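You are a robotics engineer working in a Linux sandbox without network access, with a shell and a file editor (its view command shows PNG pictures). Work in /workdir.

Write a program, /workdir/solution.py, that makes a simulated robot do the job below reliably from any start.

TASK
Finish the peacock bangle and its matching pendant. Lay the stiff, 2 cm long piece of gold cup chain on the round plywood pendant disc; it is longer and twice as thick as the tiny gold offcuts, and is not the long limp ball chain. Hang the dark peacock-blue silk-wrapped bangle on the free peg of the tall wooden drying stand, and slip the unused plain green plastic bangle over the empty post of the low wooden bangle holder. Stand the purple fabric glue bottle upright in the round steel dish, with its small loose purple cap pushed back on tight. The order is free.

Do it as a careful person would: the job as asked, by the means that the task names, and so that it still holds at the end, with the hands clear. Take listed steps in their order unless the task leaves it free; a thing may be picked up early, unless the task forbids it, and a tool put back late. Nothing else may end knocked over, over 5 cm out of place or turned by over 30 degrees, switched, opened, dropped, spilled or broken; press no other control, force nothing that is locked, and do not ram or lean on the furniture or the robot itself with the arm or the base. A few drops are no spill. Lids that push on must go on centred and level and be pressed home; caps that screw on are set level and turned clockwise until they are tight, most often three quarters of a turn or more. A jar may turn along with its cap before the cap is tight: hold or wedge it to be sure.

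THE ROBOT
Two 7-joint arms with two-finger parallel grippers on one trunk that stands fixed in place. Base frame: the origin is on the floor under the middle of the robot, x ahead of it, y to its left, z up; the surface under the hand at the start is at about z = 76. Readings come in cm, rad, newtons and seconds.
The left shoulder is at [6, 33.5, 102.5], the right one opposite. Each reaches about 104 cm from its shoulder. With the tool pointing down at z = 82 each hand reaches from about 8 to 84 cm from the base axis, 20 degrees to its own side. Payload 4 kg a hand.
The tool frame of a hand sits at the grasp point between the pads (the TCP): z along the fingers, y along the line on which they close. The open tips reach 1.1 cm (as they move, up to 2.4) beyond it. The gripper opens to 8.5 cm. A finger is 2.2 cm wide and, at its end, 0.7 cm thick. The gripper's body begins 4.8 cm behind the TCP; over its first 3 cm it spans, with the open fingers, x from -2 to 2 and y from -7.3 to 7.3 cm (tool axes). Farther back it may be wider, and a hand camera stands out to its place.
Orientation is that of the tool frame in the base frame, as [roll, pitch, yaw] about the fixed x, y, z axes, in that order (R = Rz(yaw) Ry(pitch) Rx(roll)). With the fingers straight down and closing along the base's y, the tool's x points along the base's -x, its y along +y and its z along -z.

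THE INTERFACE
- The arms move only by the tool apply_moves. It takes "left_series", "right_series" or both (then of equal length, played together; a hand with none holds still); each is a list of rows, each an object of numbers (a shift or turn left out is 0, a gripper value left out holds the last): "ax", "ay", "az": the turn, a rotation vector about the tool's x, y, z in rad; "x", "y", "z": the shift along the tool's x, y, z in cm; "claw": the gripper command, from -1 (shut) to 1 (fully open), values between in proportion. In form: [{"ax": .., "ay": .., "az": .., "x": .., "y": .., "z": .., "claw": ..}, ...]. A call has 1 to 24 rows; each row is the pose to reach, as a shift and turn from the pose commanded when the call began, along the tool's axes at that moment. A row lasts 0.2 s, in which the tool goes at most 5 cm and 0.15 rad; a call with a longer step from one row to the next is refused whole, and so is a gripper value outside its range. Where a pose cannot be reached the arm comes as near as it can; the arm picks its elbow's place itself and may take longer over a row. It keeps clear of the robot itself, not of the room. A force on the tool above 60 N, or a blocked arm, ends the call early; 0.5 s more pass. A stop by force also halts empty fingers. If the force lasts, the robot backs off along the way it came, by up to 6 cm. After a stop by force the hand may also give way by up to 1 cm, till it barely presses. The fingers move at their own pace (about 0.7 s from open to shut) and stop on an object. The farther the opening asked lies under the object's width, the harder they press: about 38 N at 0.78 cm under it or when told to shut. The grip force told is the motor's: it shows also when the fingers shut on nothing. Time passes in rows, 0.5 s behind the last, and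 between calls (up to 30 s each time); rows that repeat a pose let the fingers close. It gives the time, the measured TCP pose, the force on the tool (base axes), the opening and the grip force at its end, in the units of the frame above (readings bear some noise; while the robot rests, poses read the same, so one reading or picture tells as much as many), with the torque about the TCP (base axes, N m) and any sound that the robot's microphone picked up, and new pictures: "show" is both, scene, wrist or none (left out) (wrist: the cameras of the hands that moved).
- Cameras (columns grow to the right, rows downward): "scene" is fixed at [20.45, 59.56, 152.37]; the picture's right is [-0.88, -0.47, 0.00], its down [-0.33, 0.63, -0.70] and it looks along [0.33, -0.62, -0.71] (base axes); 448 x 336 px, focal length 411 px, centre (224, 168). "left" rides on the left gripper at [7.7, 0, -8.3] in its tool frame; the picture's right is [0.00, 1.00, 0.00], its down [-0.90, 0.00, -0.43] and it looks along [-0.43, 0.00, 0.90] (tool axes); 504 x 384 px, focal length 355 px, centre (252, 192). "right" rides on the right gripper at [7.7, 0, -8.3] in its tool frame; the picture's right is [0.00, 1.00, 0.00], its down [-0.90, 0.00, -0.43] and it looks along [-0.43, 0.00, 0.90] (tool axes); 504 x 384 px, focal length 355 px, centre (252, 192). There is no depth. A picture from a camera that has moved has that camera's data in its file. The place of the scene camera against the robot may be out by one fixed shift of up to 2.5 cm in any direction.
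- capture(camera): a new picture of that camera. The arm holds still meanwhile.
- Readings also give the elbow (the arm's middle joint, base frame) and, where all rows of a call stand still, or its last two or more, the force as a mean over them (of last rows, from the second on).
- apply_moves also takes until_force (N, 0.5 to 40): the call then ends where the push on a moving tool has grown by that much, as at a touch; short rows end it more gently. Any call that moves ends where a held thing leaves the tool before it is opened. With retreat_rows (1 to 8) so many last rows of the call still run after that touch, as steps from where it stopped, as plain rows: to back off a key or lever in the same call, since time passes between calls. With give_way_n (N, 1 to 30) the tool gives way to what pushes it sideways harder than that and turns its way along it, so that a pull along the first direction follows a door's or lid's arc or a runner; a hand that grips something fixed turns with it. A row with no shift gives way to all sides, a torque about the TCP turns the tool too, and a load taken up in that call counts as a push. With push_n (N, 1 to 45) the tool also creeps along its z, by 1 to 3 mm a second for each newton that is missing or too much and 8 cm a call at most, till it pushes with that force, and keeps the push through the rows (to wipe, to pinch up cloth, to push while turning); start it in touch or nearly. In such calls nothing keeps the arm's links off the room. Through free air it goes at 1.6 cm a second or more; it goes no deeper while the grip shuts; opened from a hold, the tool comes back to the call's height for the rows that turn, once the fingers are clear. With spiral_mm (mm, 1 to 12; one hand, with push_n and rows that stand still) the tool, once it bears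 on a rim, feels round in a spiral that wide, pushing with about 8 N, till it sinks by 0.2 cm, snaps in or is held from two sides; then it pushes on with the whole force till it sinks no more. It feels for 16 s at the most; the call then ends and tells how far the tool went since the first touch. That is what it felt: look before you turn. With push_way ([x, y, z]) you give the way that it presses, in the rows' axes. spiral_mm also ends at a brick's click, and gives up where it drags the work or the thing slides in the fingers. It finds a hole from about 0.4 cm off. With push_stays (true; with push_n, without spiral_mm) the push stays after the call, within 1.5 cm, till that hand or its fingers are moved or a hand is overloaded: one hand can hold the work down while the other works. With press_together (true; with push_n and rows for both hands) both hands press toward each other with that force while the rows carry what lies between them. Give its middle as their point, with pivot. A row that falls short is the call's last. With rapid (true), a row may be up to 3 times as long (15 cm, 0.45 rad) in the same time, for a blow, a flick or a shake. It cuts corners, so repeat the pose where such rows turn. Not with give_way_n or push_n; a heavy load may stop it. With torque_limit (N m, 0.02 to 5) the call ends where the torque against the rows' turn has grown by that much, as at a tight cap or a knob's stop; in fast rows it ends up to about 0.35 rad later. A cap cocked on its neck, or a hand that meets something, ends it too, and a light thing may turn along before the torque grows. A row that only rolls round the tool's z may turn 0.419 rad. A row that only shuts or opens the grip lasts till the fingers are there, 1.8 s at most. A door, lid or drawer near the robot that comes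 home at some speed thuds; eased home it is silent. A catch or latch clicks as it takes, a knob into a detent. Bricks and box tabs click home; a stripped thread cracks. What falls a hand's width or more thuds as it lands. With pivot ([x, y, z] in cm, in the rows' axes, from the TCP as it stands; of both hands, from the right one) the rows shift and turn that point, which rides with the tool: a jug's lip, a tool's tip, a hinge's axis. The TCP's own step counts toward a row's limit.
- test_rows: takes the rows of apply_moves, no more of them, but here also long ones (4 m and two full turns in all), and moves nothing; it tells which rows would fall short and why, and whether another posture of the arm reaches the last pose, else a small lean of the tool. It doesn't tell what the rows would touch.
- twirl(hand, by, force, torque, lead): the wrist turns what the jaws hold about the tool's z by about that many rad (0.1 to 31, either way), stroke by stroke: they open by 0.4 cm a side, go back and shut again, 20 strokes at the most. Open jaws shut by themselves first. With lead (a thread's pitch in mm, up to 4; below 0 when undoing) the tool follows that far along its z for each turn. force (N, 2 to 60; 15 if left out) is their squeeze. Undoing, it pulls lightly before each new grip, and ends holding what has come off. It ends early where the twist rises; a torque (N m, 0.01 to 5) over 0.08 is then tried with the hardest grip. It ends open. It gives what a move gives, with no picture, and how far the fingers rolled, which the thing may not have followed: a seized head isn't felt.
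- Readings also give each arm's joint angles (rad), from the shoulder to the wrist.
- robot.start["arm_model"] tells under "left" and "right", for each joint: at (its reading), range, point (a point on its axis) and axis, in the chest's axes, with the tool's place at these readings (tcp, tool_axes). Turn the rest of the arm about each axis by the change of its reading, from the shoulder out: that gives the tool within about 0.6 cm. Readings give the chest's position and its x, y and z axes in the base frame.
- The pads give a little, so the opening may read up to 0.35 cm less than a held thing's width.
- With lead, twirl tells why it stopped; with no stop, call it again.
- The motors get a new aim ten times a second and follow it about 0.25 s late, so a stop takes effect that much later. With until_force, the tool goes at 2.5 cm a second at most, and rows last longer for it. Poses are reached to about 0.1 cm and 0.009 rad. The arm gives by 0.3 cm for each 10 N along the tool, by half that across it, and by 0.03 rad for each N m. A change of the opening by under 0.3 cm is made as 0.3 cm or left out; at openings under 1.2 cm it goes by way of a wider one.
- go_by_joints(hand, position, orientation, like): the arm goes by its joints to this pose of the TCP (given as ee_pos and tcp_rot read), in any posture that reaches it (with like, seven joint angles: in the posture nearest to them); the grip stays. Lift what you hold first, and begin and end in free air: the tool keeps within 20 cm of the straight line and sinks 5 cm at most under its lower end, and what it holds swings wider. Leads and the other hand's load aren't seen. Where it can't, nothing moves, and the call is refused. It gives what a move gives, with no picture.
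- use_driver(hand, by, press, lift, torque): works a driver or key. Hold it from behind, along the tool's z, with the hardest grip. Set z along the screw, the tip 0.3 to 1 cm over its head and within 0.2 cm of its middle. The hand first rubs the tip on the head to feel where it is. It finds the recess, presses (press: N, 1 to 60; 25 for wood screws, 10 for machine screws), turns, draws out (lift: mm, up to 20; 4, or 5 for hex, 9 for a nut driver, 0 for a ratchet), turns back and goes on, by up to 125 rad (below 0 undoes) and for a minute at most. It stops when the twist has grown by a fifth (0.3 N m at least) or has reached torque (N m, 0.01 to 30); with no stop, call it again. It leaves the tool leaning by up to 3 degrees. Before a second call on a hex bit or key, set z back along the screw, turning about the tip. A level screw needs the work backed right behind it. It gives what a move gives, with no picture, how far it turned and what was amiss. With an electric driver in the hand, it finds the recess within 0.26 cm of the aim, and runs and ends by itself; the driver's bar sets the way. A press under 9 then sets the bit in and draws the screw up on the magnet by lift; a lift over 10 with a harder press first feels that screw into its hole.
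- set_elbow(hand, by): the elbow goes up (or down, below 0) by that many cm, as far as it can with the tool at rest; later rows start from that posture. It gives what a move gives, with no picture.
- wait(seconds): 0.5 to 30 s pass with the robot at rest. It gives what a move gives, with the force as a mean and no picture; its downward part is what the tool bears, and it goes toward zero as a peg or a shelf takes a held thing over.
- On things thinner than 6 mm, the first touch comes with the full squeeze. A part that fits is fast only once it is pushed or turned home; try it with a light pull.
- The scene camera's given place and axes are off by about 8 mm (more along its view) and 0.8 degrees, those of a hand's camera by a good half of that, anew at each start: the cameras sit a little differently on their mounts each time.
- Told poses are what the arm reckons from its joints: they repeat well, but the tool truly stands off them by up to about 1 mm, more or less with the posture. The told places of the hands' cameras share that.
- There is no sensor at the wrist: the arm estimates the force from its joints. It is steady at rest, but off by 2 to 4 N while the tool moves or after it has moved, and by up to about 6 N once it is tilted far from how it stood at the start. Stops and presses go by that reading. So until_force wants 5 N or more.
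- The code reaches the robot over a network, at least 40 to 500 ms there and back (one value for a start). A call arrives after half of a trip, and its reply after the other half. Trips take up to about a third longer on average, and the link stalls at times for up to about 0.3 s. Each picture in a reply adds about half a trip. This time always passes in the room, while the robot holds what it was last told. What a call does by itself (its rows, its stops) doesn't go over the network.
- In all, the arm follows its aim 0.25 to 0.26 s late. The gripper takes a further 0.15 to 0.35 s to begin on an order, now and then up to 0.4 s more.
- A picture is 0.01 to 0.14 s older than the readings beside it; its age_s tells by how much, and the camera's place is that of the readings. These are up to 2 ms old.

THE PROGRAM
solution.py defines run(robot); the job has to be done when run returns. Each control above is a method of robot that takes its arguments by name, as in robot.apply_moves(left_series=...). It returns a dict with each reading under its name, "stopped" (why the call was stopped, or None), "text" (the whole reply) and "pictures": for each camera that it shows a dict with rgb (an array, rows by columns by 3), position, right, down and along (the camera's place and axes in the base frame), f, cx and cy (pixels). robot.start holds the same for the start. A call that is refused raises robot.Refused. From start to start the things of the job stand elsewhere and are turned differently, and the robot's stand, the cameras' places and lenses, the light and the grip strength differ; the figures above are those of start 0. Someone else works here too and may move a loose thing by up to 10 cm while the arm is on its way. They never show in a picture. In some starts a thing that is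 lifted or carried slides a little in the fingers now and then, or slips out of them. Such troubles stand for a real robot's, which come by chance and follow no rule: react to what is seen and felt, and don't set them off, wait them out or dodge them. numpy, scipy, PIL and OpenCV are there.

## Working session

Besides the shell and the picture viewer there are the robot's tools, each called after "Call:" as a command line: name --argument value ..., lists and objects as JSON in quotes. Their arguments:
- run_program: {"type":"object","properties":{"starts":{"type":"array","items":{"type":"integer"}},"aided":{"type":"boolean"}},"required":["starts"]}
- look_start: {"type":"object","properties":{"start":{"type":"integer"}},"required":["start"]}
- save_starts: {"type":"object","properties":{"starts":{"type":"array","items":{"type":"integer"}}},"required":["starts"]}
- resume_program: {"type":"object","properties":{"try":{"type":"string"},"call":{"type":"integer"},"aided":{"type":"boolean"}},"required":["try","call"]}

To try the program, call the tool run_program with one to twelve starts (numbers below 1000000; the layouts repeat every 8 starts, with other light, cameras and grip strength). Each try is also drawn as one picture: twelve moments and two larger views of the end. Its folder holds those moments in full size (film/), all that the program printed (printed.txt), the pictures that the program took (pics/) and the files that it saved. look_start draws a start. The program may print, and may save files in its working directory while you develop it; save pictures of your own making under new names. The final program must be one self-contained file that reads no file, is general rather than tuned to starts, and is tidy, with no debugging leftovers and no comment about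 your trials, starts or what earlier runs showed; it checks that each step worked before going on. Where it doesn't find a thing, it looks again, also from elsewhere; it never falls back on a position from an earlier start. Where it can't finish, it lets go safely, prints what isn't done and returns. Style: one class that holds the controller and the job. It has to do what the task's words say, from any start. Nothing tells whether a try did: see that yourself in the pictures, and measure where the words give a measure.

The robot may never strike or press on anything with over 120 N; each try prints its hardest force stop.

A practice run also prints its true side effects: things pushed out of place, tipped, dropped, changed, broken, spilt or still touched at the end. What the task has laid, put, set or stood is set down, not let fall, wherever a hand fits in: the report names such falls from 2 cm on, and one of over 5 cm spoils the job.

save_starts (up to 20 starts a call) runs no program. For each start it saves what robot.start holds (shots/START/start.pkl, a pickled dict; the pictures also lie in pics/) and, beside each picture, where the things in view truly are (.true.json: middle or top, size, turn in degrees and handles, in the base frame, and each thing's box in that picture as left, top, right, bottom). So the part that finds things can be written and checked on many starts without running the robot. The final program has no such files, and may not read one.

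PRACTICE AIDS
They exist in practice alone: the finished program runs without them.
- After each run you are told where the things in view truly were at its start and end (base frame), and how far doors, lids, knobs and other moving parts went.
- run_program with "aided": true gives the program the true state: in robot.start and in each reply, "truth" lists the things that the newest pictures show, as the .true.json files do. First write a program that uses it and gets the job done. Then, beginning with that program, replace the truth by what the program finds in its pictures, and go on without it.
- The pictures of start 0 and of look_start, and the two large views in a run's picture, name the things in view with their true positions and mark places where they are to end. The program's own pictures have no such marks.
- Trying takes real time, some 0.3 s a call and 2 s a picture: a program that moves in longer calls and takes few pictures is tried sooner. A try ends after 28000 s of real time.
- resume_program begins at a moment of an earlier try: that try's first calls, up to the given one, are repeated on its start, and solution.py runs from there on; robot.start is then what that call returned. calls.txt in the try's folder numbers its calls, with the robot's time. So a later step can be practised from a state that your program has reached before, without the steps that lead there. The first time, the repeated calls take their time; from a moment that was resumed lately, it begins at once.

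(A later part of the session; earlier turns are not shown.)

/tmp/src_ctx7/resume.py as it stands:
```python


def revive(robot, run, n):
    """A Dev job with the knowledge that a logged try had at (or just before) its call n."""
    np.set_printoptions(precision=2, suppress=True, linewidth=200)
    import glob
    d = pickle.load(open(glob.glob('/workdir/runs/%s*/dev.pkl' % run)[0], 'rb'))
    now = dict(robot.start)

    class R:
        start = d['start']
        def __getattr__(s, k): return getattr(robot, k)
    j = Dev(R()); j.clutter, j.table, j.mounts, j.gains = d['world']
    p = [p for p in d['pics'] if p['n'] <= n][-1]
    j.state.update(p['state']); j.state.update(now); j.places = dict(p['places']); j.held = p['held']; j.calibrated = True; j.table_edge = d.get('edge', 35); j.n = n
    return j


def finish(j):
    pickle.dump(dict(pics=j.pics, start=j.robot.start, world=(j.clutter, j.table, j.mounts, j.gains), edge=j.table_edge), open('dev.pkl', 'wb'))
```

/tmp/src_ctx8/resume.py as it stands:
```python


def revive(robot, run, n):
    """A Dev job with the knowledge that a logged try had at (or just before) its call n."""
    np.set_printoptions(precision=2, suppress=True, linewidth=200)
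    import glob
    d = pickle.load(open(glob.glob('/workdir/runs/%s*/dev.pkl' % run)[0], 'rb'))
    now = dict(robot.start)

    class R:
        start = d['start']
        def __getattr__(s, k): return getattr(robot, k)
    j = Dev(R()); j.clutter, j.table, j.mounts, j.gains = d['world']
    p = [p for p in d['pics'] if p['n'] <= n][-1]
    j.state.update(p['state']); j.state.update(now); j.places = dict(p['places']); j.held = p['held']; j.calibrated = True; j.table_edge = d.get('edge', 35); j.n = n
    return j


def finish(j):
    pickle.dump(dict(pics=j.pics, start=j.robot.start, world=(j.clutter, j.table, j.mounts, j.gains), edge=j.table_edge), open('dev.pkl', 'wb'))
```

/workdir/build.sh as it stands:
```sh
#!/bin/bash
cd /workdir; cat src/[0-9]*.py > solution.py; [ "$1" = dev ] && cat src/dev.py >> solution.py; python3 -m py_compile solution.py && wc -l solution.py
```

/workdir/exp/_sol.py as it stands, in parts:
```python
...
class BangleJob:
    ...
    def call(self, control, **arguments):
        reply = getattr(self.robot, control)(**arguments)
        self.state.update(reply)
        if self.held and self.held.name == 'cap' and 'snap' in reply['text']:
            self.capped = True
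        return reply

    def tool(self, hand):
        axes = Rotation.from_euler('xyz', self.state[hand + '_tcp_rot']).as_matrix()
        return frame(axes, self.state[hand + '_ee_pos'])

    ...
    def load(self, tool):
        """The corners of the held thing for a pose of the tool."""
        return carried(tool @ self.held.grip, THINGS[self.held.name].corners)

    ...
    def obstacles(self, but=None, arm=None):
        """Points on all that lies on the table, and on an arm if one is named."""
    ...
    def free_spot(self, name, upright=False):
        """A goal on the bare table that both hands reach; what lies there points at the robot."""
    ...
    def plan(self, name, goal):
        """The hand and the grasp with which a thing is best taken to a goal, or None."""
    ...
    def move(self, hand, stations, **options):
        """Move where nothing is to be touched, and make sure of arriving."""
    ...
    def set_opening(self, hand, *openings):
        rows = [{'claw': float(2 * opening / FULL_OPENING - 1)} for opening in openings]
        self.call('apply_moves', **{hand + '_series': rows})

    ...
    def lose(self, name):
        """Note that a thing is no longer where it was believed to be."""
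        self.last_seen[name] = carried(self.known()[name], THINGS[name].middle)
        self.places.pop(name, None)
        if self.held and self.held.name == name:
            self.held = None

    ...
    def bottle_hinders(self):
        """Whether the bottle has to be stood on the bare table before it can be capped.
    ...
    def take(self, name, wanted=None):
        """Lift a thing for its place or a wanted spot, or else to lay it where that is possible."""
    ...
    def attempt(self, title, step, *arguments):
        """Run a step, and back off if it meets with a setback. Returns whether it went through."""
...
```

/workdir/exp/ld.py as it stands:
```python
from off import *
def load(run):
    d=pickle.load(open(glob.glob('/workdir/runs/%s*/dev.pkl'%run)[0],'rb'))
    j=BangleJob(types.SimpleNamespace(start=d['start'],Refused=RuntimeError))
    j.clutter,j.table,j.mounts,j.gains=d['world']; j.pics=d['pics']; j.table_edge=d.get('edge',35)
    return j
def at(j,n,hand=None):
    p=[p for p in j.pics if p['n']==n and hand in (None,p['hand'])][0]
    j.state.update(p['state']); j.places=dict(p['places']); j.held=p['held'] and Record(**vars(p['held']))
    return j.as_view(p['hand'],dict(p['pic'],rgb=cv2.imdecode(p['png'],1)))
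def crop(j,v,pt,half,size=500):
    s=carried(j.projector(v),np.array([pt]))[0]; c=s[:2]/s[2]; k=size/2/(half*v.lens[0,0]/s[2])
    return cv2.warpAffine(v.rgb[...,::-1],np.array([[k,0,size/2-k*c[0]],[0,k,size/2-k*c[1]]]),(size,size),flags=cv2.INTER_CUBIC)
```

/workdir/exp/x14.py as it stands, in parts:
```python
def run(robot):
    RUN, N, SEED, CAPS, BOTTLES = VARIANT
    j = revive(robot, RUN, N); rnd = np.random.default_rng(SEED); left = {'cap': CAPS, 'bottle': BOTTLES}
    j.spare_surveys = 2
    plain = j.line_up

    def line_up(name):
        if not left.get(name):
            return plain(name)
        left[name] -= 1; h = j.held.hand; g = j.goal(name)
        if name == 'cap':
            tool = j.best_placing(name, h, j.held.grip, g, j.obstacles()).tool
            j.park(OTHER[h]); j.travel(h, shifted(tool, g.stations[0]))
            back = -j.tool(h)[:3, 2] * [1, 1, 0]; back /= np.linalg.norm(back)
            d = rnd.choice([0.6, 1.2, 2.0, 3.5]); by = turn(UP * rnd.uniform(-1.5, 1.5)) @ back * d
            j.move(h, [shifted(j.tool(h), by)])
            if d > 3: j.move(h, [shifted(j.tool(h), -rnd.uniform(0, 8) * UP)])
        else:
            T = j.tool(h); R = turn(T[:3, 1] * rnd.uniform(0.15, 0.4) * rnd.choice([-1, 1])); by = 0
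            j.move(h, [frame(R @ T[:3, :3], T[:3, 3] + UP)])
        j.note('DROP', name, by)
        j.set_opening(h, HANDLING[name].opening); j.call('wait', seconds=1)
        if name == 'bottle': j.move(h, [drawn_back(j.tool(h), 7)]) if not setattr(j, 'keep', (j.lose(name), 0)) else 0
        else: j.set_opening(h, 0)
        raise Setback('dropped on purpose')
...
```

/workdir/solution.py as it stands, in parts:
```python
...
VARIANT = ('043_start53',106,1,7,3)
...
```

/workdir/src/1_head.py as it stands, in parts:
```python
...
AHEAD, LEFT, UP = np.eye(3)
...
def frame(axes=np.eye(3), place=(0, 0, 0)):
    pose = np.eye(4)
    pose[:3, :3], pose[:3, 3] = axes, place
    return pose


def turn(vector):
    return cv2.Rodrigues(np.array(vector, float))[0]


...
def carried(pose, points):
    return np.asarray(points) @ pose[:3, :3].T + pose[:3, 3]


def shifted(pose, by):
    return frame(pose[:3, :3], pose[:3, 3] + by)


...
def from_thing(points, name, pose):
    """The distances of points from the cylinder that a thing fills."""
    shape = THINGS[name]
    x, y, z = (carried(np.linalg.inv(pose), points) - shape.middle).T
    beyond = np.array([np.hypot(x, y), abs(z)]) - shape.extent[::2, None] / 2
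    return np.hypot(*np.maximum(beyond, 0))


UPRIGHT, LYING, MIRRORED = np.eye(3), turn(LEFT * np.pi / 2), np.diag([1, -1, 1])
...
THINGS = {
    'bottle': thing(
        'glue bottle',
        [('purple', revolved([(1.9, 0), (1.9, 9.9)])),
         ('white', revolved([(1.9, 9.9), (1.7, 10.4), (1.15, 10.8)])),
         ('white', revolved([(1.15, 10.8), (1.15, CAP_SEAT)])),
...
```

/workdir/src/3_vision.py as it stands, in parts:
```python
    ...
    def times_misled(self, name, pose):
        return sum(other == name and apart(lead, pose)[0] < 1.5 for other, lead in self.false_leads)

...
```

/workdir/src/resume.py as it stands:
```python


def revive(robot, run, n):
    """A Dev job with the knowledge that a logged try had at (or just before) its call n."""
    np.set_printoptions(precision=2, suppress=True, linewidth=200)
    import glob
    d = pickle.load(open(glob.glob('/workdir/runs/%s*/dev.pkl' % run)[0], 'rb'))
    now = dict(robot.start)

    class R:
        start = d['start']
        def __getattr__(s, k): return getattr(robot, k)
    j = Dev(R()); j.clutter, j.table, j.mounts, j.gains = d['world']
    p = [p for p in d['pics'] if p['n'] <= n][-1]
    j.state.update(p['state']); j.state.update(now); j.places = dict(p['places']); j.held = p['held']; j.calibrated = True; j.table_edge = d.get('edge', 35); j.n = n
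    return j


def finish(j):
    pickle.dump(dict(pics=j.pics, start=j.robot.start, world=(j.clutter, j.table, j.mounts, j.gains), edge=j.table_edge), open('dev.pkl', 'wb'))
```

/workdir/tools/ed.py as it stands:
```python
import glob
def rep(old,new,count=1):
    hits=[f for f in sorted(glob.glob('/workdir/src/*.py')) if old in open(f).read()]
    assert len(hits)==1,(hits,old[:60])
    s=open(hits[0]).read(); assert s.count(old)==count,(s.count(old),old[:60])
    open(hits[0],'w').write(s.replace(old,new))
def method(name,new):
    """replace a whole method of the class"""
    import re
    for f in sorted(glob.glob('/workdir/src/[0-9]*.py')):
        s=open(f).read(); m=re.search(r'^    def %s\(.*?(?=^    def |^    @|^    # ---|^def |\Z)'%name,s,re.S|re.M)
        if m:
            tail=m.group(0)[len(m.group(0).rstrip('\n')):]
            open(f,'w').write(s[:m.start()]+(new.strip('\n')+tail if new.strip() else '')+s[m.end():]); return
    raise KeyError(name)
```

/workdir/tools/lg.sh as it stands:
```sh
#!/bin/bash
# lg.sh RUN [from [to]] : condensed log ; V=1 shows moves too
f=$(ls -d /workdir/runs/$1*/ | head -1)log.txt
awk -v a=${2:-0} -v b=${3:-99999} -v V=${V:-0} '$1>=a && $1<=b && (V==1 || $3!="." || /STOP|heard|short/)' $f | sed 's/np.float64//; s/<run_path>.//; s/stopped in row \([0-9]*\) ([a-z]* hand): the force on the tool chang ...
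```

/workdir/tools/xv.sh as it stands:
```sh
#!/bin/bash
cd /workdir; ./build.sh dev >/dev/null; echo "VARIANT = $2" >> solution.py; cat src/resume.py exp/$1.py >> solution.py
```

Call:
resume_program --try "runs/043_start53" --call 106

```text
start 53: the program ran to its end; ended at 1579 s after 567 calls; force stops 0; side effects: glue bottle/cap was dropped, not set down; picture: runs/044_start53/film.png
truly, at the start (base frame, cm): gold cup chain middle [76.3, 29.7, 76.2], turned 6.0 degrees; plywood pendant disc middle [50.1, 22.2, 76.1], turned -3.0 degrees; peacock silk bangle middle [80.1, 19.2, 76.6], turned -90.0 degrees; drying peg top [55.0, -25.5, 92.7], turned -90.0 degrees; plastic bangle middle [78.5, -0.4, 76.6], turned -90.0 degrees; front bangle post top [52.4, 36.0, 77.4], turned -90.0 degrees; fabric glue bottle middle [73.2, 5.3, 77.9], turned 94.0 degrees; steel dish middle [93.2, -8.5, 77.6], turned -83.0 degrees; beaded silk bangle middle [53.2, -14.5, 89.7], turned -90.0 degrees; beaded silk bangle middle [55.6, -14.5, 89.7], turned -90.0 degrees; beaded silk bangle middle [58.0, -14.5, 89.7], turned -90.0 degrees; plastic bangle middle [61.5, 36.1, 82.9], turned -18.0 degrees; drying stand middle [56.0, -20.0, 84.7], turned -90.0 degrees; plastic bangle middle [61.7, 35.8, 81.7], turned -36.0 degrees; plastic bangle middle [61.6, 36.0, 80.5], turned -54.0 degrees; plastic bangle middle [61.4, 35.8, 79.3], turned -72.0 degrees
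truly, at the end (base frame, cm): plywood pendant disc middle [50.1, 22.2, 76.1], turned -3.0 degrees; peacock silk bangle middle [80.1, 19.2, 76.6], turned -90.0 degrees; drying peg top [55.0, -25.5, 92.7], turned -90.0 degrees; plastic bangle middle [78.4, -0.6, 76.6], turned -90.0 degrees; front bangle post top [52.4, 36.0, 77.4], turned -90.0 degrees; fabric glue bottle middle [93.3, -8.5, 84.0], turned -165.0 degrees; steel dish middle [93.2, -8.5, 77.6], turned -83.0 degrees; glue cap middle [93.3, -8.5, 90.3], turned -10.0 degrees; silk thread spool middle [85.3, 3.0, 77.4], turned 166.0 degrees; silk thread spool middle [89.0, 5.1, 77.4], turned 165.0 degrees; teal thread end middle [88.7, 1.3, 76.1]; tweezers middle [73.5, -14.4, 76.4], turned -2.0 degrees; tweezer leg middle [72.3, -15.0, 76.4], turned to -0.0 degrees (shut 0.0, open 5.0); gold ball chain middle [77.3, 15.1, 76.1]; red stone strip middle [77.2, -22.8, 76.5], turned -81.0 degrees; oval stone middle [75.6, -23.0, 76.5], turned -57.0 degrees
truly, parts that move: tweezer leg turns from 0 (shut) to 5 (open) degrees: -0 at the start, -0 to -0 on the way, -0 at the end; red stone drawer slides from 0 (shut) to 105 (open) mm: 0 at the start, 0 to 0 on the way, 0 at the end
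cap: dropped on purpose
cap: dropped on purpose
cap: dropped on purpose
cap: dropped on purpose
cap: dropped on purpose
cap: dropped on purpose
cap: dropped on purpose
cap True {'cap': 0, 'bottle': 3}
bottle: dropped on purpose
bottle: dropped on purpose
bottle: dropped on purpose
bottle True {'cap': 0, 'bottle': 0}
capped True
```

```bash
cd /workdir; W=120 tools/lg.sh 044_start53 | grep "DROP\|PLAN\|== set_aside\|== put\|SETBACK\|snap\|FIT \(cap\|bottle\) \[.* d \[0. 0. 0.\]\|REFUSED\|SEARCH\|thud" | sed 's/ d \[0. 0. 0.\] 0deg//' | cut -c1-110
```

```text
106 219 PLAN cap ('right', (0.1))
117 238 == put cap
120 249 DROP cap [0.36 -1.14 0.]
121 250 . r 1 [65.27 0.31 95.38] hd30 t55 w2.48 g0.2 F [-1 -1 -1] q [0.4 0.6 -0.1 1.9 -0.1 -0.3 0.1] e138 hear
123 254 SETBACK cap dropped on purpose
141 293 FIT cap [73.38 -2.79 76.54] ax [0.83 -0.55 -0.09] m0.85 v1.00 c0.01
141 293 PLAN cap None
141 293 PLAN bottle ('left', (0.3))
152 320 == set_aside 
175 367 FIT bottle [58.09 -0.14 83.27] ax [0. 0. 1.] m0.95 v0.97 c0.01
175 367 PLAN cap None
175 367 PLAN cap ('left', (19.5))
190 399 == set_aside 
208 447 FIT cap [59.79 12.09 76.54] ax [-1. 0.04 -0.09] m0.87 v1.00 c0.00
208 447 PLAN cap ('right', (1.1))
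222 481 == put cap
227 513 DROP cap [-1.92 0.56 0.]
228 515 . r 1 [54.53 -1.13 94.44] hd45 t55 w2.56 g0.0 F [0 0 0] q [-0.2 0.6 -0.8 2.2 2.9 0.4 -2.4] e136 heard:
230 518 SETBACK cap dropped on purpose
247 559 FIT cap [45.96 3.13 76.54] ax [-0.96 0.26 -0.09] m0.88 v1.00 c0.00
247 559 PLAN cap ('right', (1.0))
262 595 == put cap
269 622 DROP cap [-3.5 0.12 0.]
270 623 . r 1 [52.47 -1.06 91.11] hd30 t56 w2.56 g0.0 F [-1 -2 1] q [0.3 0.6 -0.5 2.3 2.7 0.8 -2.7] e137 heard
272 626 SETBACK cap dropped on purpose
284 650 FIT cap [47.11 0.25 76.54] ax [0.8 -0.59 -0.09] m0.87 v1.00 c0.00
284 650 PLAN cap ('left', (3.1))
299 684 == put cap
305 709 DROP cap [-3.49 0.22 0.]
306 710 . l 1 [53.46 2. 90.5] hd-60 t90 w2.48 g0.1 F [2 1 2] q [-0. 1.1 -0.2 2.2 1. -1.5 0.3] e121 heard: thud
308 714 SETBACK cap dropped on purpose
328 769 FIT cap [54.61 0.18 77.47] ax [0. 0. 1.] m0.85 v1.00 c0.01
328 769 PLAN cap ('left', (0.5))
328 769 PLAN cap ('left', (0.5))
342 806 == put cap
346 824 DROP cap [0.73 1.86 0.]
347 826 . l 1 [57.66 2.46 95.36] hd-30 t55 w2.52 g0.2 F [0 0 2] q [0.1 0.5 -0.6 2.1 2.7 0.5 -2.5] e139 heard: 
349 829 SETBACK cap dropped on purpose
363 861 FIT cap [73.35 21.07 76.54] ax [0.73 0.68 -0.09] m0.85 v0.79 c0.00
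363 861 PLAN cap ('left', (4.9))
375 887 == put cap
380 916 DROP cap [-1.92 0.56 0.]
383 921 SETBACK cap dropped on purpose
396 946 FIT cap [51.62 10.63 76.54] ax [0.25 -0.96 -0.09] m0.75 v1.00 c0.00
396 946 PLAN cap ('right', (3.6))
411 981 == put cap
417 1007 DROP cap [-1.8 3. 0.]
418 1008 . r 1 [54.35 3.98 87.36] hd-30 t90f w2.56 g0.1 F [0 -8 2] q [1.4 1.3 0.4 1.3 1.2 1.4 0.6] e113 heard:
420 1012 SETBACK cap dropped on purpose
439 1055 FIT cap [59.5 2.77 76.54] ax [0.99 0.1 -0.09] m0.89 v0.98 c0.03
439 1055 PLAN cap None
439 1055 PLAN bottle ('right', (0.3))
452 1087 == set_aside 
476 1150 FIT bottle [60.02 14.23 83.27] ax [0. 0. 1.] m0.96 v0.98 c0.00
476 1150 PLAN cap ('right', (2.9))
490 1181 == put cap
511 1229 . r 3 [58.59 12.73 89.43] hd45 t91 w1.27 g24.7 F [-3 -3 10] q [0.7 1.1 0.1 2. 0.1 -1.6 -0.1] e120 hea
520 1241 PLAN bottle ('right', (0.1))
534 1268 == put bottle
535 1270 DROP bottle 0
538 1275 SETBACK bottle dropped on purpose
556 1326 FIT bottle [61.22 15.51 83.27] ax [0. 0. 1.] m0.93 v0.96 c0.00
556 1326 PLAN bottle ('right', (0.0))
570 1358 == put bottle
571 1359 DROP bottle 0
574 1364 SETBACK bottle dropped on purpose
592 1400 FIT bottle [62.65 16.88 83.27] ax [0. 0. 1.] m0.93 v0.95 c0.00
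592 1400 PLAN bottle ('right', (0.0))
606 1431 == put bottle
607 1433 DROP bottle 0
610 1439 SETBACK bottle dropped on purpose
627 1473 FIT bottle [61.16 15.49 83.27] ax [0. 0. 1.] m0.93 v0.95 c0.00
627 1473 PLAN bottle ('right', (0.0))
641 1505 == put bottle
```

```bash
cd /workdir; cat runs/036_start40/printed.txt | head -5; grep -rl "dropped" runs/*/printed.txt runs/*/calls.txt | head; cat tools/slips.py | head -30; python3 tools/slips.py 0 2>/dev/null | cut -c1-150 | tail -50
```

```text
peacock bangle: it slipped out of the fingers
peacock bangle: the peacock bangle is not to be found
peacock bangle: the peacock bangle is not to be found
peacock bangle: the peacock bangle is not to be found
peacock bangle: the peacock bangle is not to be found
runs/044_start53/printed.txt
import re,glob,sys,numpy as np
for f in sorted(sum((glob.glob('runs/%s*/log.txt'%p) for p in sys.argv[1:]),[])):
    name=None; out=[]; carries=0
    for l in open(f):
        m=re.search(r'== pick (\w+)',l)
        if m: name=m.group(1); p0=None; held=False
        if '== lift' in l: held=True; t0=float(l.split()[1]); p0=last; dist=0; hand=lasth; carries+=1
        if '== release' in l: held=False
        m=re.search(r'^\s*(\d+)\s+(\d+)\s+\S+ ([lr]) \d+ .*?\[([^\]]*)\] hd\S+ t(\d+).*? w([\d.]+)',l)
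        if m:
            p=np.array(m.group(4).split(),float); last=p; lasth=m.group(3)
            if name and held and lasth==hand:
                dist+=np.linalg.norm(p-p0); p0=p
                if 'left the tool' in l or float(m.group(6))<0.1:
                    out.append('%s@%s z%.0f d%.0f t%.0f w%s'%(name[:3],m.group(1),p[2]-76,dist,float(m.group(2))-t0,m.group(6))); held=False
    if out: print(f[5:16],'carries',carries,'|',' | '.join(out))
011_start8/ carries 6 | pea@483 z14 d138 t198 w5.75
013_start12 carries 7 | cap@190 z22 d31 t7 w0.00 | pea@350 z29 d27 t5 w5.73
019_start12 carries 5 | pea@213 z7 d4 t3 w5.68
019_start21 carries 6 | pea@208 z6 d4 t2 w5.83
019_start22 carries 6 | cha@227 z6 d4 t1 w0.00
021_start26 carries 5 | cha@228 z8 d21 t8 w0.00
021_start27 carries 6 | cap@118 z23 d30 t5 w0.00 | pea@267 z25 d28 t5 w4.74 | cha@414 z4 d21 t9 w0.00
021_start28 carries 6 | pea@348 z26 d32 t6 w4.76 | pea@857 z37 d35 t6 w4.76
021_start30 carries 6 | cha@227 z10 d15 t4 w0.00
029_start31 carries 3 | pea@146 z7 d4 t2 w4.96
030_start36 carries 7 | gre@178 z12 d61 t31 w0.00 | pea@375 z7 d18 t18 w4.68
030_start38 carries 6 | pea@193 z6 d3 t1 w4.74
036_start40 carries 5 | pea@203 z17 d87 t33 w4.73
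036_start41 carries 12 | cha@233 z5 d8 t5 w0.00 | cha@393 z5 d9 t5 w0.00 | cha@447 z5 d67 t42 w0.00 | cha@540 z6 d10 t5 w0.00 | cha@567 z5 d13 t5 w0.0
036_start42 carries 8 | bot@82 z8 d16 t13 w1.12 | gre@219 z6 d46 t27 w1.68 | cha@404 z6 d9 t6 w0.00
036_start45 carries 6 | bot@80 z6 d3 t2 w0.00
037_start40 carries 7 | cha@356 z5 d3 t1 w0.00
038_start40 carries 6 | cha@242 z5 d3 t1 w0.00
042_start41 carries 6 | cap@122 z6 d9 t15 w0.00
042_start42 carries 6 | bot@81 z6 d3 t2 w2.76
042_start45 carries 6 | cha@245 z6 d28 t14 w0.00
042_start48 carries 9 | cap@119 z6 d11 t16 w0.00 | gre@208 z5 d26 t24 w2.20 | cha@311 z5 d17 t7 w0.00 | cha@342 z5 d3 t1 w0.00
042_start49 carries 7 | cap@123 z6 d15 t16 w0.00 | cap@158 z15 d30 t19 w0.00 | pea@414 z9 d48 t25 w4.69
042_start50 carries 6 | cap@118 z11 d34 t19 w0.00 | cha@267 z5 d3 t2 w0.00
044_start53 carries 15 | cap@123 z19 d20 t18 w0.00 | cap@230 z18 d26 t39 w0.00 | cap@272 z15 d28 t33 w0.00 | cap@308 z14 d27 t32 w0.00 | cap@349 z19 d
```

```bash
cd /workdir; cat > exp/x15.py <<'E'


def run(robot):
    RUN, N, HEIGHT, FINISH = VARIANT
    j = revive(robot, RUN, N); j.spare_surveys = 1
    j.take('cap'); h = j.held.hand
    j.move(h, [shifted(j.tool(h), (j.table + HEIGHT - j.load(j.tool(h))[:, 2].min()) * UP)])
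    j.set_opening(h, 2.5); print(j.call('wait', seconds=2)['text'][-80:]); j.lose('cap')
    for k in range(4 * FINISH):
        if not j.capped: j.attempt('cap', j.advance, 'cap')
    print(j.capped)
E
tools/xv.sh x15 "('043_start53',106,12,0)"; wc -l runs/021_start27/calls.txt; cat runs/021_start27/printed.txt | head
```

```text
1227 runs/021_start27/calls.txt
glue cap: the right hand was stopped: stopped in row 13 (right hand): the held thing left the tool; the commanded pose is now the measured one
glue cap: no hand can get at it
glue cap: no hand can get at it
glue cap: no hand can get at it
glue cap: no hand can get at it
glue cap: no hand can get at it
glue cap: no hand can get at it
peacock bangle: the fingers did not close on it
peacock bangle: the left hand was stopped: stopped in row 13 (left hand): the held thing left the tool; the commanded pose is now the measured one
peacock bangle: the fingers did not close on it
```

Call:
resume_program --try "runs/043_start53" --call 106

```text
start 53: the program ran to its end; ended at 245 s after 14 calls; force stops 0; side effects: none; picture: runs/045_start53/film.png
truly, at the start (base frame, cm): gold cup chain middle [76.3, 29.7, 76.2], turned 6.0 degrees; plywood pendant disc middle [50.1, 22.2, 76.1], turned -3.0 degrees; peacock silk bangle middle [80.1, 19.2, 76.6], turned -90.0 degrees; drying peg top [55.0, -25.5, 92.7], turned -90.0 degrees; plastic bangle middle [78.5, -0.4, 76.6], turned -90.0 degrees; front bangle post top [52.4, 36.0, 77.4], turned -90.0 degrees; fabric glue bottle middle [73.2, 5.3, 77.9], turned 94.0 degrees; steel dish middle [93.2, -8.5, 77.6], turned -83.0 degrees; beaded silk bangle middle [53.2, -14.5, 89.7], turned -90.0 degrees; beaded silk bangle middle [55.6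, -14.5, 89.7], turned -90.0 degrees; beaded silk bangle middle [58.0, -14.5, 89.7], turned -90.0 degrees; plastic bangle middle [61.5, 36.1, 82.9], turned -18.0 degrees; drying stand middle [56.0, -20.0, 84.7], turned -90.0 degrees; plastic bangle middle [61.7, 35.8, 81.7], turned -36.0 degrees; plastic bangle middle [61.6, 36.0, 80.5], turned -54.0 degrees; plastic bangle middle [61.4, 35.8, 79.3], turned -72.0 degrees
truly, at the end (base frame, cm): gold cup chain middle [76.3, 29.7, 76.2], turned 6.0 degrees; plywood pendant disc middle [50.1, 22.2, 76.1], turned -3.0 degrees; peacock silk bangle middle [80.1, 19.2, 76.6], turned -90.0 degrees; drying peg top [55.0, -25.5, 92.7], turned -90.0 degrees; plastic bangle middle [78.5, -0.4, 76.6], turned -90.0 degrees; front bangle post top [52.4, 36.0, 77.4], turned -90.0 degrees; fabric glue bottle middle [66.1, 2.1, 83.3], turned -179.0 degrees; steel dish middle [93.2, -8.5, 77.6], turned -83.0 degrees; glue cap middle [57.3, 6.1, 77.5], turned -88.0 degrees; beaded silk bangle middle [55.6, -14.5, 89.7], turned -90.0 degrees; beaded silk bangle middle [58.0, -14.5, 89.7], turned -90.0 degrees; beaded silk bangle middle [53.2, -14.5, 89.7], turned -90.0 degrees; pearl bead chain middle [72.9, 17.4, 76.1]; drying stand middle [56.0, -20.0, 84.7], turned -90.0 degrees; gold ball chain middle [77.3, 15.1, 76.1]; tweezers middle [73.5, -14.4, 76.4], turned -2.0 degrees
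truly, parts that move: tweezer leg turns from 0 (shut) to 5 (open) degrees: -0 at the start, -0 to -0 on the way, -0 at the end
, -0.01, 102.47]
chest axes: [[1.0, 0.0, 0.0], [0.0, 1.0, 0.0], [0.0, 0.0, 1.0]]
False
```

```bash
cd /workdir; tools/xv.sh x15 "('043_start53',106,16.3,0)"; grep -h heard runs/045*/log.txt | cut -c1-200 | sed 's/q \[.*\]//'
```

```text
119   242   . r 1  [56.03  4.92 91.19] hd45 t55 w2.48 g0.1 F [-2 -2 -1]  e137  heard: thud
```

Call:
resume_program --try "runs/043_start53" --call 106

```text
start 53: the program ran to its end; ended at 245 s after 14 calls; force stops 0; side effects: none; picture: runs/046_start53/film.png
truly, at the start (base frame, cm): gold cup chain middle [76.3, 29.7, 76.2], turned 6.0 degrees; plywood pendant disc middle [50.1, 22.2, 76.1], turned -3.0 degrees; peacock silk bangle middle [80.1, 19.2, 76.6], turned -90.0 degrees; drying peg top [55.0, -25.5, 92.7], turned -90.0 degrees; plastic bangle middle [78.5, -0.4, 76.6], turned -90.0 degrees; front bangle post top [52.4, 36.0, 77.4], turned -90.0 degrees; fabric glue bottle middle [73.2, 5.3, 77.9], turned 94.0 degrees; steel dish middle [93.2, -8.5, 77.6], turned -83.0 degrees; beaded silk bangle middle [53.2, -14.5, 89.7], turned -90.0 degrees; beaded silk bangle middle [55.6, -14.5, 89.7], turned -90.0 degrees; beaded silk bangle middle [58.0, -14.5, 89.7], turned -90.0 degrees; plastic bangle middle [61.5, 36.1, 82.9], turned -18.0 degrees; drying stand middle [56.0, -20.0, 84.7], turned -90.0 degrees; plastic bangle middle [61.7, 35.8, 81.7], turned -36.0 degrees; plastic bangle middle [61.6, 36.0, 80.5], turned -54.0 degrees; plastic bangle middle [61.4, 35.8, 79.3], turned -72.0 degrees
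truly, at the end (base frame, cm): gold cup chain middle [76.3, 29.7, 76.2], turned 6.0 degrees; plywood pendant disc middle [50.1, 22.2, 76.1], turned -3.0 degrees; peacock silk bangle middle [80.1, 19.2, 76.6], turned -90.0 degrees; drying peg top [55.0, -25.5, 92.7], turned -90.0 degrees; plastic bangle middle [78.5, -0.4, 76.6], turned -90.0 degrees; front bangle post top [52.4, 36.0, 77.4], turned -90.0 degrees; fabric glue bottle middle [66.1, 2.1, 83.3], turned -179.0 degrees; steel dish middle [93.2, -8.5, 77.6], turned -83.0 degrees; glue cap middle [58.2, 3.9, 76.5], turned -169.0 degrees; beaded silk bangle middle [55.6, -14.5, 89.7], turned -90.0 degrees; beaded silk bangle middle [58.0, -14.5, 89.7], turned -90.0 degrees; beaded silk bangle middle [53.2, -14.5, 89.7], turned -90.0 degrees; pearl bead chain middle [72.9, 17.4, 76.1]; drying stand middle [56.0, -20.0, 84.7], turned -90.0 degrees; gold ball chain middle [77.3, 15.1, 76.1]; tweezers middle [73.5, -14.4, 76.4], turned -2.0 degrees
truly, parts that move: tweezer leg turns from 0 (shut) to 5 (open) degrees: -0 at the start, -0 to -0 on the way, -0 at the end
, -0.01, 102.47]
chest axes: [[1.0, 0.0, 0.0], [0.0, 1.0, 0.0], [0.0, 0.0, 1.0]]
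False
```

```bash
cd /workdir; tools/xv.sh x15 "('043_start53',106,12,1)"
```

```text
(no output)
```

Call:
resume_program --try "runs/043_start53" --call 106

```text
start 53: the program ran to its end; ended at 357 s after 72 calls; force stops 0; side effects: none; picture: runs/047_start53/film.png
truly, at the start (base frame, cm): gold cup chain middle [76.3, 29.7, 76.2], turned 6.0 degrees; plywood pendant disc middle [50.1, 22.2, 76.1], turned -3.0 degrees; peacock silk bangle middle [80.1, 19.2, 76.6], turned -90.0 degrees; drying peg top [55.0, -25.5, 92.7], turned -90.0 degrees; plastic bangle middle [78.5, -0.4, 76.6], turned -90.0 degrees; front bangle post top [52.4, 36.0, 77.4], turned -90.0 degrees; fabric glue bottle middle [73.2, 5.3, 77.9], turned 94.0 degrees; steel dish middle [93.2, -8.5, 77.6], turned -83.0 degrees; beaded silk bangle middle [53.2, -14.5, 89.7], turned -90.0 degrees; beaded silk bangle middle [55.6, -14.5, 89.7], turned -90.0 degrees; beaded silk bangle middle [58.0, -14.5, 89.7], turned -90.0 degrees; plastic bangle middle [61.5, 36.1, 82.9], turned -18.0 degrees; drying stand middle [56.0, -20.0, 84.7], turned -90.0 degrees; plastic bangle middle [61.7, 35.8, 81.7], turned -36.0 degrees; plastic bangle middle [61.6, 36.0, 80.5], turned -54.0 degrees; plastic bangle middle [61.4, 35.8, 79.3], turned -72.0 degrees
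truly, at the end (base frame, cm): gold cup chain middle [76.3, 29.7, 76.2], turned 6.0 degrees; plywood pendant disc middle [50.1, 22.2, 76.1], turned -3.0 degrees; peacock silk bangle middle [80.1, 19.2, 76.6], turned -90.0 degrees; plastic bangle middle [78.5, -0.4, 76.6], turned -90.0 degrees; fabric glue bottle middle [66.1, 2.1, 83.3], turned -179.0 degrees; steel dish middle [93.2, -8.5, 77.6], turned -83.0 degrees; glue cap middle [66.1, 2.1, 89.6], turned -104.0 degrees; beaded silk bangle middle [58.0, -14.5, 89.7], turned -90.0 degrees; beaded silk bangle middle [55.6, -14.5, 89.7], turned -90.0 degrees; beaded silk bangle middle [53.2, -14.5, 89.7], turned -90.0 degrees; pearl bead chain middle [72.9, 17.4, 76.1]; gold ball chain middle [77.3, 15.1, 76.1]; drying stand middle [56.0, -20.0, 84.7], turned -90.0 degrees; plastic bangle middle [61.5, 36.1, 82.9], turned -18.0 degrees; plastic bangle middle [61.7, 35.8, 81.7], turned -36.0 degrees; plastic bangle middle [61.6, 36.0, 80.5], turned -54.0 degrees
truly, parts that move: tweezer leg turns from 0 (shut) to 5 (open) degrees: -0 at the start, -0 to -0 on the way, -0 at the end
, -0.01, 102.47]
chest axes: [[1.0, 0.0, 0.0], [0.0, 1.0, 0.0], [0.0, 0.0, 1.0]]
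True
```

```bash
cd /workdir; tools/xv.sh x15 "('043_start53',106,16.5,1)"
```

```text
(no output)
```

Call:
resume_program --try "runs/043_start53" --call 106

```text
start 53: the program ran to its end; ended at 360 s after 73 calls; force stops 0; side effects: none; picture: runs/048_start53/film.png
truly, at the start (base frame, cm): gold cup chain middle [76.3, 29.7, 76.2], turned 6.0 degrees; plywood pendant disc middle [50.1, 22.2, 76.1], turned -3.0 degrees; peacock silk bangle middle [80.1, 19.2, 76.6], turned -90.0 degrees; drying peg top [55.0, -25.5, 92.7], turned -90.0 degrees; plastic bangle middle [78.5, -0.4, 76.6], turned -90.0 degrees; front bangle post top [52.4, 36.0, 77.4], turned -90.0 degrees; fabric glue bottle middle [73.2, 5.3, 77.9], turned 94.0 degrees; steel dish middle [93.2, -8.5, 77.6], turned -83.0 degrees; beaded silk bangle middle [53.2, -14.5, 89.7], turned -90.0 degrees; beaded silk bangle middle [55.6, -14.5, 89.7], turned -90.0 degrees; beaded silk bangle middle [58.0, -14.5, 89.7], turned -90.0 degrees; plastic bangle middle [61.5, 36.1, 82.9], turned -18.0 degrees; drying stand middle [56.0, -20.0, 84.7], turned -90.0 degrees; plastic bangle middle [61.7, 35.8, 81.7], turned -36.0 degrees; plastic bangle middle [61.6, 36.0, 80.5], turned -54.0 degrees; plastic bangle middle [61.4, 35.8, 79.3], turned -72.0 degrees
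truly, at the end (base frame, cm): gold cup chain middle [76.3, 29.7, 76.2], turned 6.0 degrees; plywood pendant disc middle [50.1, 22.2, 76.1], turned -3.0 degrees; peacock silk bangle middle [80.1, 19.2, 76.6], turned -90.0 degrees; plastic bangle middle [78.5, -0.4, 76.6], turned -90.0 degrees; fabric glue bottle middle [66.1, 2.1, 83.3], turned -179.0 degrees; steel dish middle [93.2, -8.5, 77.6], turned -83.0 degrees; glue cap middle [66.1, 2.1, 89.6], turned -107.0 degrees; beaded silk bangle middle [58.0, -14.5, 89.7], turned -90.0 degrees; beaded silk bangle middle [55.6, -14.5, 89.7], turned -90.0 degrees; beaded silk bangle middle [53.2, -14.5, 89.7], turned -90.0 degrees; pearl bead chain middle [72.9, 17.4, 76.1]; gold ball chain middle [77.3, 15.1, 76.1]; plastic bangle middle [61.5, 36.1, 82.9], turned -18.0 degrees; drying stand middle [56.0, -20.0, 84.7], turned -90.0 degrees; plastic bangle middle [61.7, 35.8, 81.7], turned -36.0 degrees; silver thread end middle [84.2, 10.3, 76.0]
truly, parts that move: tweezer leg turns from 0 (shut) to 5 (open) degrees: -0 at the start, -0 to -0 on the way, -0 at the end
, -0.01, 102.47]
chest axes: [[1.0, 0.0, 0.0], [0.0, 1.0, 0.0], [0.0, 0.0, 1.0]]
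True
```

```bash
cd /workdir; sed -i 's/    j.spare_surveys = 2/    j.spare_surveys = 2; j.capped = not CAPS/' exp/x14.py; sed -i 's/rnd.uniform(0.15, 0.4)/rnd.uniform(0.3, 0.6)/' exp/x14.py; tools/xv.sh x14 "('043_start53',152,2,0,2)"
```

```text
(no output)
```

Call:
resume_program --try "runs/043_start53" --call 152

```text
start 53: the program ran to its end; ended at 563 s after 133 calls; force stops 0; side effects: none; picture: runs/049_start53/film.png
truly, at the start (base frame, cm): gold cup chain middle [76.3, 29.7, 76.2], turned 6.0 degrees; plywood pendant disc middle [50.1, 22.2, 76.1], turned -3.0 degrees; peacock silk bangle middle [80.1, 19.2, 76.6], turned -90.0 degrees; drying peg top [55.0, -25.5, 92.7], turned -90.0 degrees; plastic bangle middle [78.5, -0.4, 76.6], turned -90.0 degrees; front bangle post top [52.4, 36.0, 77.4], turned -90.0 degrees; fabric glue bottle middle [73.2, 5.3, 77.9], turned 94.0 degrees; steel dish middle [93.2, -8.5, 77.6], turned -83.0 degrees; beaded silk bangle middle [53.2, -14.5, 89.7], turned -90.0 degrees; beaded silk bangle middle [55.6, -14.5, 89.7], turned -90.0 degrees; beaded silk bangle middle [58.0, -14.5, 89.7], turned -90.0 degrees; plastic bangle middle [61.5, 36.1, 82.9], turned -18.0 degrees; drying stand middle [56.0, -20.0, 84.7], turned -90.0 degrees; plastic bangle middle [61.7, 35.8, 81.7], turned -36.0 degrees; plastic bangle middle [61.6, 36.0, 80.5], turned -54.0 degrees; plastic bangle middle [61.4, 35.8, 79.3], turned -72.0 degrees
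truly, at the end (base frame, cm): gold cup chain middle [76.3, 29.7, 76.2], turned 6.0 degrees; plywood pendant disc middle [50.1, 22.2, 76.1], turned -3.0 degrees; peacock silk bangle middle [80.1, 19.2, 76.6], turned -90.0 degrees; drying peg top [55.0, -25.5, 92.7], turned -90.0 degrees; plastic bangle middle [78.5, -0.4, 76.6], turned -90.0 degrees; front bangle post top [52.4, 36.0, 77.4], turned -90.0 degrees; fabric glue bottle middle [73.5, 5.5, 77.9], turned 107.0 degrees; steel dish middle [93.2, -8.5, 77.6], turned -83.0 degrees; beaded silk bangle middle [58.0, -14.5, 89.7], turned -90.0 degrees; glue cap middle [79.4, 7.3, 77.9], turned -73.0 degrees; beaded silk bangle middle [55.6, -14.5, 89.7], turned -90.0 degrees; beaded silk bangle middle [53.2, -14.5, 89.7], turned -90.0 degrees; pearl bead chain middle [72.9, 17.4, 76.1]; gold ball chain middle [77.3, 15.1, 76.1]; silk thread spool middle [85.3, 3.0, 77.4], turned 166.0 degrees; silver thread end middle [84.2, 10.3, 76.0]
truly, parts that move: tweezer leg turns from 0 (shut) to 5 (open) degrees: -0 at the start, -0 to -0 on the way, -0 at the end
cap True {'cap': 0, 'bottle': 2}
bottle: dropped on purpose
bottle: no hand can get at the glue bottle
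bottle: no hand can get at the glue bottle
bottle: it has moved
bottle: it has moved
bottle: it has moved
bottle: it has moved
bottle: dropped on purpose
bottle: no hand can get at the glue bottle
bottle: no hand can get at the glue bottle
bottle False {'cap': 0, 'bottle': 0}
capped True
```

```bash
cd /workdir; W=125 tools/lg.sh 049_start53 | grep "DROP\|PLAN\|== \(set_aside\|put\|pick\)\|SETBACK\|snap\|FIT bottle \[\|REFUSED\|SEARCH\|thud" | cut -c1-125; ls runs/049_start53/fits | grep bottle | tr '\n' ' '
```

```text
152 313 PLAN bottle ('right', (0.2))
152 313 == pick bottle
161 334 FIT bottle [66.03 2.09 83.27] ax [0. 0. 1.] d [0. -0. 0.] 0deg m0.95 v0.97 c0.07
164 340 FIT bottle [66.08 2.07 83.27] ax [0. 0. 1.] d [0.05 -0.02 0.] 0deg m0.89 v0.97 c0.01
167 346 == put bottle
168 349 DROP bottle 0
169 350 . r 1 [64.84 1.71 88.02] hd16 t36 w5.95 g0.0 F [0 -1 -1] q [0.5 0.7 -0.3 1.6 1. 0.4 -1.2] e134 heard: thud
171 354 SETBACK bottle dropped on purpose
188 387 FIT bottle [71.73 3.51 77.87] ax [0.97 0.24 0.] d [0. 0. 0.] 0deg m0.95 v0.94 c0.02
188 387 PLAN bottle None
188 387 PLAN bottle None
188 387 SETBACK bottle no hand can get at the glue bottle
201 411 FIT bottle [71.77 3.55 77.87] ax [0.97 0.25 0.] d [0. 0. 0.] 0deg m0.96 v0.96 c0.01
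201 411 PLAN bottle None
201 411 PLAN bottle None
201 411 SETBACK bottle no hand can get at the glue bottle
214 435 FIT bottle [67.51 2.44 77.87] ax [-0.97 -0.26 0.] d [0. 0. 0.] 0deg m0.78 v0.95 c0.09
214 435 PLAN bottle ('left', (1.2))
214 435 == pick bottle
220 450 FIT bottle [67.77 2.68 77.87] ax [-0.97 -0.25 0.] d [0.26 0.24 0.] 0deg m0.74 v0.97 c0.09
223 455 FIT bottle [68.8 3.04 77.87] ax [-0.96 -0.29 0.] d [1.03 0.36 0.] 2deg m0.64 v0.82 c0.27
223 455 SETBACK bottle it has moved
225 460 PLAN bottle ('left', (1.2))
225 460 == pick bottle
229 464 FIT bottle [67.72 2.66 77.87] ax [-0.97 -0.26 0.] d [-1.08 -0.38 0.] 2deg m0.73 v0.96 c0.07
229 464 SETBACK bottle it has moved
230 466 PLAN bottle ('left', (1.2))
230 466 == pick bottle
234 470 FIT bottle [67.71 2.65 77.87] ax [-0.96 -0.26 0.] d [-0.01 -0.01 0.] 0deg m0.73 v0.97 c0.08
237 476 FIT bottle [68.68 3.07 77.87] ax [-0.95 -0.3 0.] d [0.97 0.42 0.] 2deg m0.64 v0.82 c0.26
237 476 SETBACK bottle it has moved
239 480 PLAN bottle ('left', (1.2))
239 480 == pick bottle
243 484 FIT bottle [67.73 2.66 77.87] ax [-0.97 -0.26 0.] d [-0.96 -0.41 0.] 2deg m0.73 v0.96 c0.07
243 484 SETBACK bottle it has moved
244 486 PLAN bottle ('left', (1.2))
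244 486 == pick bottle
248 490 FIT bottle [67.72 2.64 77.87] ax [-0.97 -0.25 0.] d [-0. -0.02 0.] 0deg m0.73 v0.97 c0.08
251 496 FIT bottle [68.67 2.9 77.87] ax [-0.96 -0.27 0.] d [0.95 0.27 0.] 1deg m0.61 v0.84 c0.25
254 502 == put bottle
255 504 DROP bottle 0
258 509 SETBACK bottle dropped on purpose
272 538 FIT bottle [73.24 5.42 77.87] ax [0.95 0.3 0.] d [0. 0. 0.] 0deg m0.96 v0.95 c0.02
272 538 PLAN bottle None
272 538 PLAN bottle None
272 538 SETBACK bottle no hand can get at the glue bottle
284 559 FIT bottle [73.26 5.42 77.87] ax [0.95 0.3 0.] d [0. 0. 0.] 0deg m0.95 v0.94 c0.01
284 559 PLAN bottle None
284 559 PLAN bottle None
284 559 SETBACK bottle no hand can get at the glue bottle
161_bottle_r.jpg 164_bottle_r.jpg 181_bottle_l.jpg 185_bottle_l.jpg 188_bottle_l.jpg 194_bottle_l.jpg 198_bottle_l.jpg 201_bottle_l.jpg 207_bottle_l.jpg 211_bottle_l.jpg 214_bottle_l.jpg 220_bottle_l.jpg 223_bottle_l.jpg 229_bottle_l.jpg 234_bottle_l.jpg 237_bottle_l.jpg 243_bottle_l.jpg 248_bottle_l.jpg 251_bottle_l.jpg 265_bottle_l.jpg 269_bottle_l.jpg 272_bottle_l.jpg 278_bottle_l.jpg 281_bottle_l.jpg 284_bottle_l.jpg 
```

```bash
cd /workdir; cat > /tmp/e4.py <<'E'
import sys; sys.path.insert(0,'tools')
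from ed import *
method('times_misled','''    def times_misled(self, name, pose):
        """How often a find at about this place has led to nothing."""
        shape = THINGS[name]
        return sum(other == name and from_thing(carried(pose, [shape.middle]), name, lead)[0] < 1
                   for other, lead in self.false_leads)
''')
E
python3 /tmp/e4.py; cd exp; cat > d7.py <<'E'
from ld import *
import sys
name,seed,N=sys.argv[1],int(sys.argv[2]),int(sys.argv[3]); rnd=np.random.default_rng(seed); out=[]; t=time.time()
jobs=[]
for k in range(40,48):
    j=load('036_start%d'%k); at(j,j.pics[18]['n']); j.pics=None; j.held=None; j.spot=j.free_spot('bottle',True).place; j.p0=dict(j.places); jobs.append(j)
class Got(Exception): pass
while len(out)<N:
    k=rnd.integers(8); j=jobs[k]; j.places=dict(j.p0); rest,lift=THINGS[name].rests[0]; yaw=rnd.uniform(-np.pi,np.pi); R=turn(UP*yaw)@rest
    if name=='cap':
        j.places['bottle']=frame(UPRIGHT,j.spot); c=j.spot+turn(UP*rnd.uniform(0,7))@AHEAD*rnd.uniform(3,16)+lift*UP; pose=frame(R,c-R@THINGS[name].middle*[1,1,0])
    else:
        j.places.pop('cap'); j.capped=True; d=j.places['dish'][:3,3]; s=rnd.uniform(0,0.85); base=j.spot*(1-s)+d*s+np.append(rnd.normal(0,2,2),0)+lift*UP; pose=frame(R,base)
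    pts=j.obstacles(but=name); pts=pts[pts[:,2]>j.table+0.6]
    if from_thing(pts,name,pose).min()<0.1: continue
    j.places[name]=pose; res='none'
    def pick(n,plan,spot): raise Got(('aside' if spot else 'direct')+' %.0f'%plan.cost)
    j.pick=pick; cl=j.clutter
    try:
        if name=='cap' and j.bottle_hinders(): res='hinder'; j.places.pop('bottle'); p=j.plan('cap',j.free_spot('cap')); res+='' if p else ' none'
        else: j.take(name)
    except Got as e: res=str(e)
    except Setback: pass
    j.clutter=cl; j.false_leads=[]
    m=carried(pose,THINGS[name].middle); out.append(res)
    if 'none' in res: print(res,40+k,m[:2].round(0),'yaw %.0f'%np.degrees(yaw),'gap %.1f'%from_thing(pts,name,pose).min(),flush=True)
import collections
print(name,collections.Counter(r if 'none' in r else r.split()[0]+('!' if r[-1].isdigit() and float(r.split()[1])>8 else '') for r in out),'%.0fs'%(time.time()-t))
E
timeout 560 python3 d7.py bottle 1 60 > /tmp/o1 & timeout 560 python3 d7.py cap 1 60 > /tmp/o2; wait; cat /tmp/o1 /tmp/o2
```

```text
none 45 [75. -4.] yaw -28 gap 0.2
none 40 [78.  1.] yaw 59 gap 1.5
none 46 [ 84. -30.] yaw -97 gap 0.8
none 41 [54. -4.] yaw -156 gap 1.8
none 41 [80. -7.] yaw 8 gap 0.8
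none 43 [ 84. -21.] yaw -77 gap 1.5
none 40 [89. -9.] yaw 22 gap 1.0
none 45 [74. -4.] yaw -38 gap 1.2
none 45 [ 81. -12.] yaw -82 gap 1.4
none 43 [ 83. -18.] yaw -76 gap 1.7
none 40 [ 85. -25.] yaw -62 gap 1.5
none 46 [ 74. -18.] yaw -52 gap 2.3
none 41 [89. -3.] yaw 39 gap 0.6
none 40 [ 83. -27.] yaw -65 gap 2.5
none 40 [ 83. -24.] yaw -84 gap 1.3
none 46 [ 76. -19.] yaw -37 gap 3.4
bottle Counter({'direct': 42, 'none': 16, 'aside': 1, 'direct!': 1}) 40s
hinder none 45 [80.  6.] yaw -18 gap 2.6
cap Counter({'direct': 37, 'hinder': 16, 'direct!': 4, 'aside!': 1, 'aside': 1, 'hinder none': 1}) 90s
```

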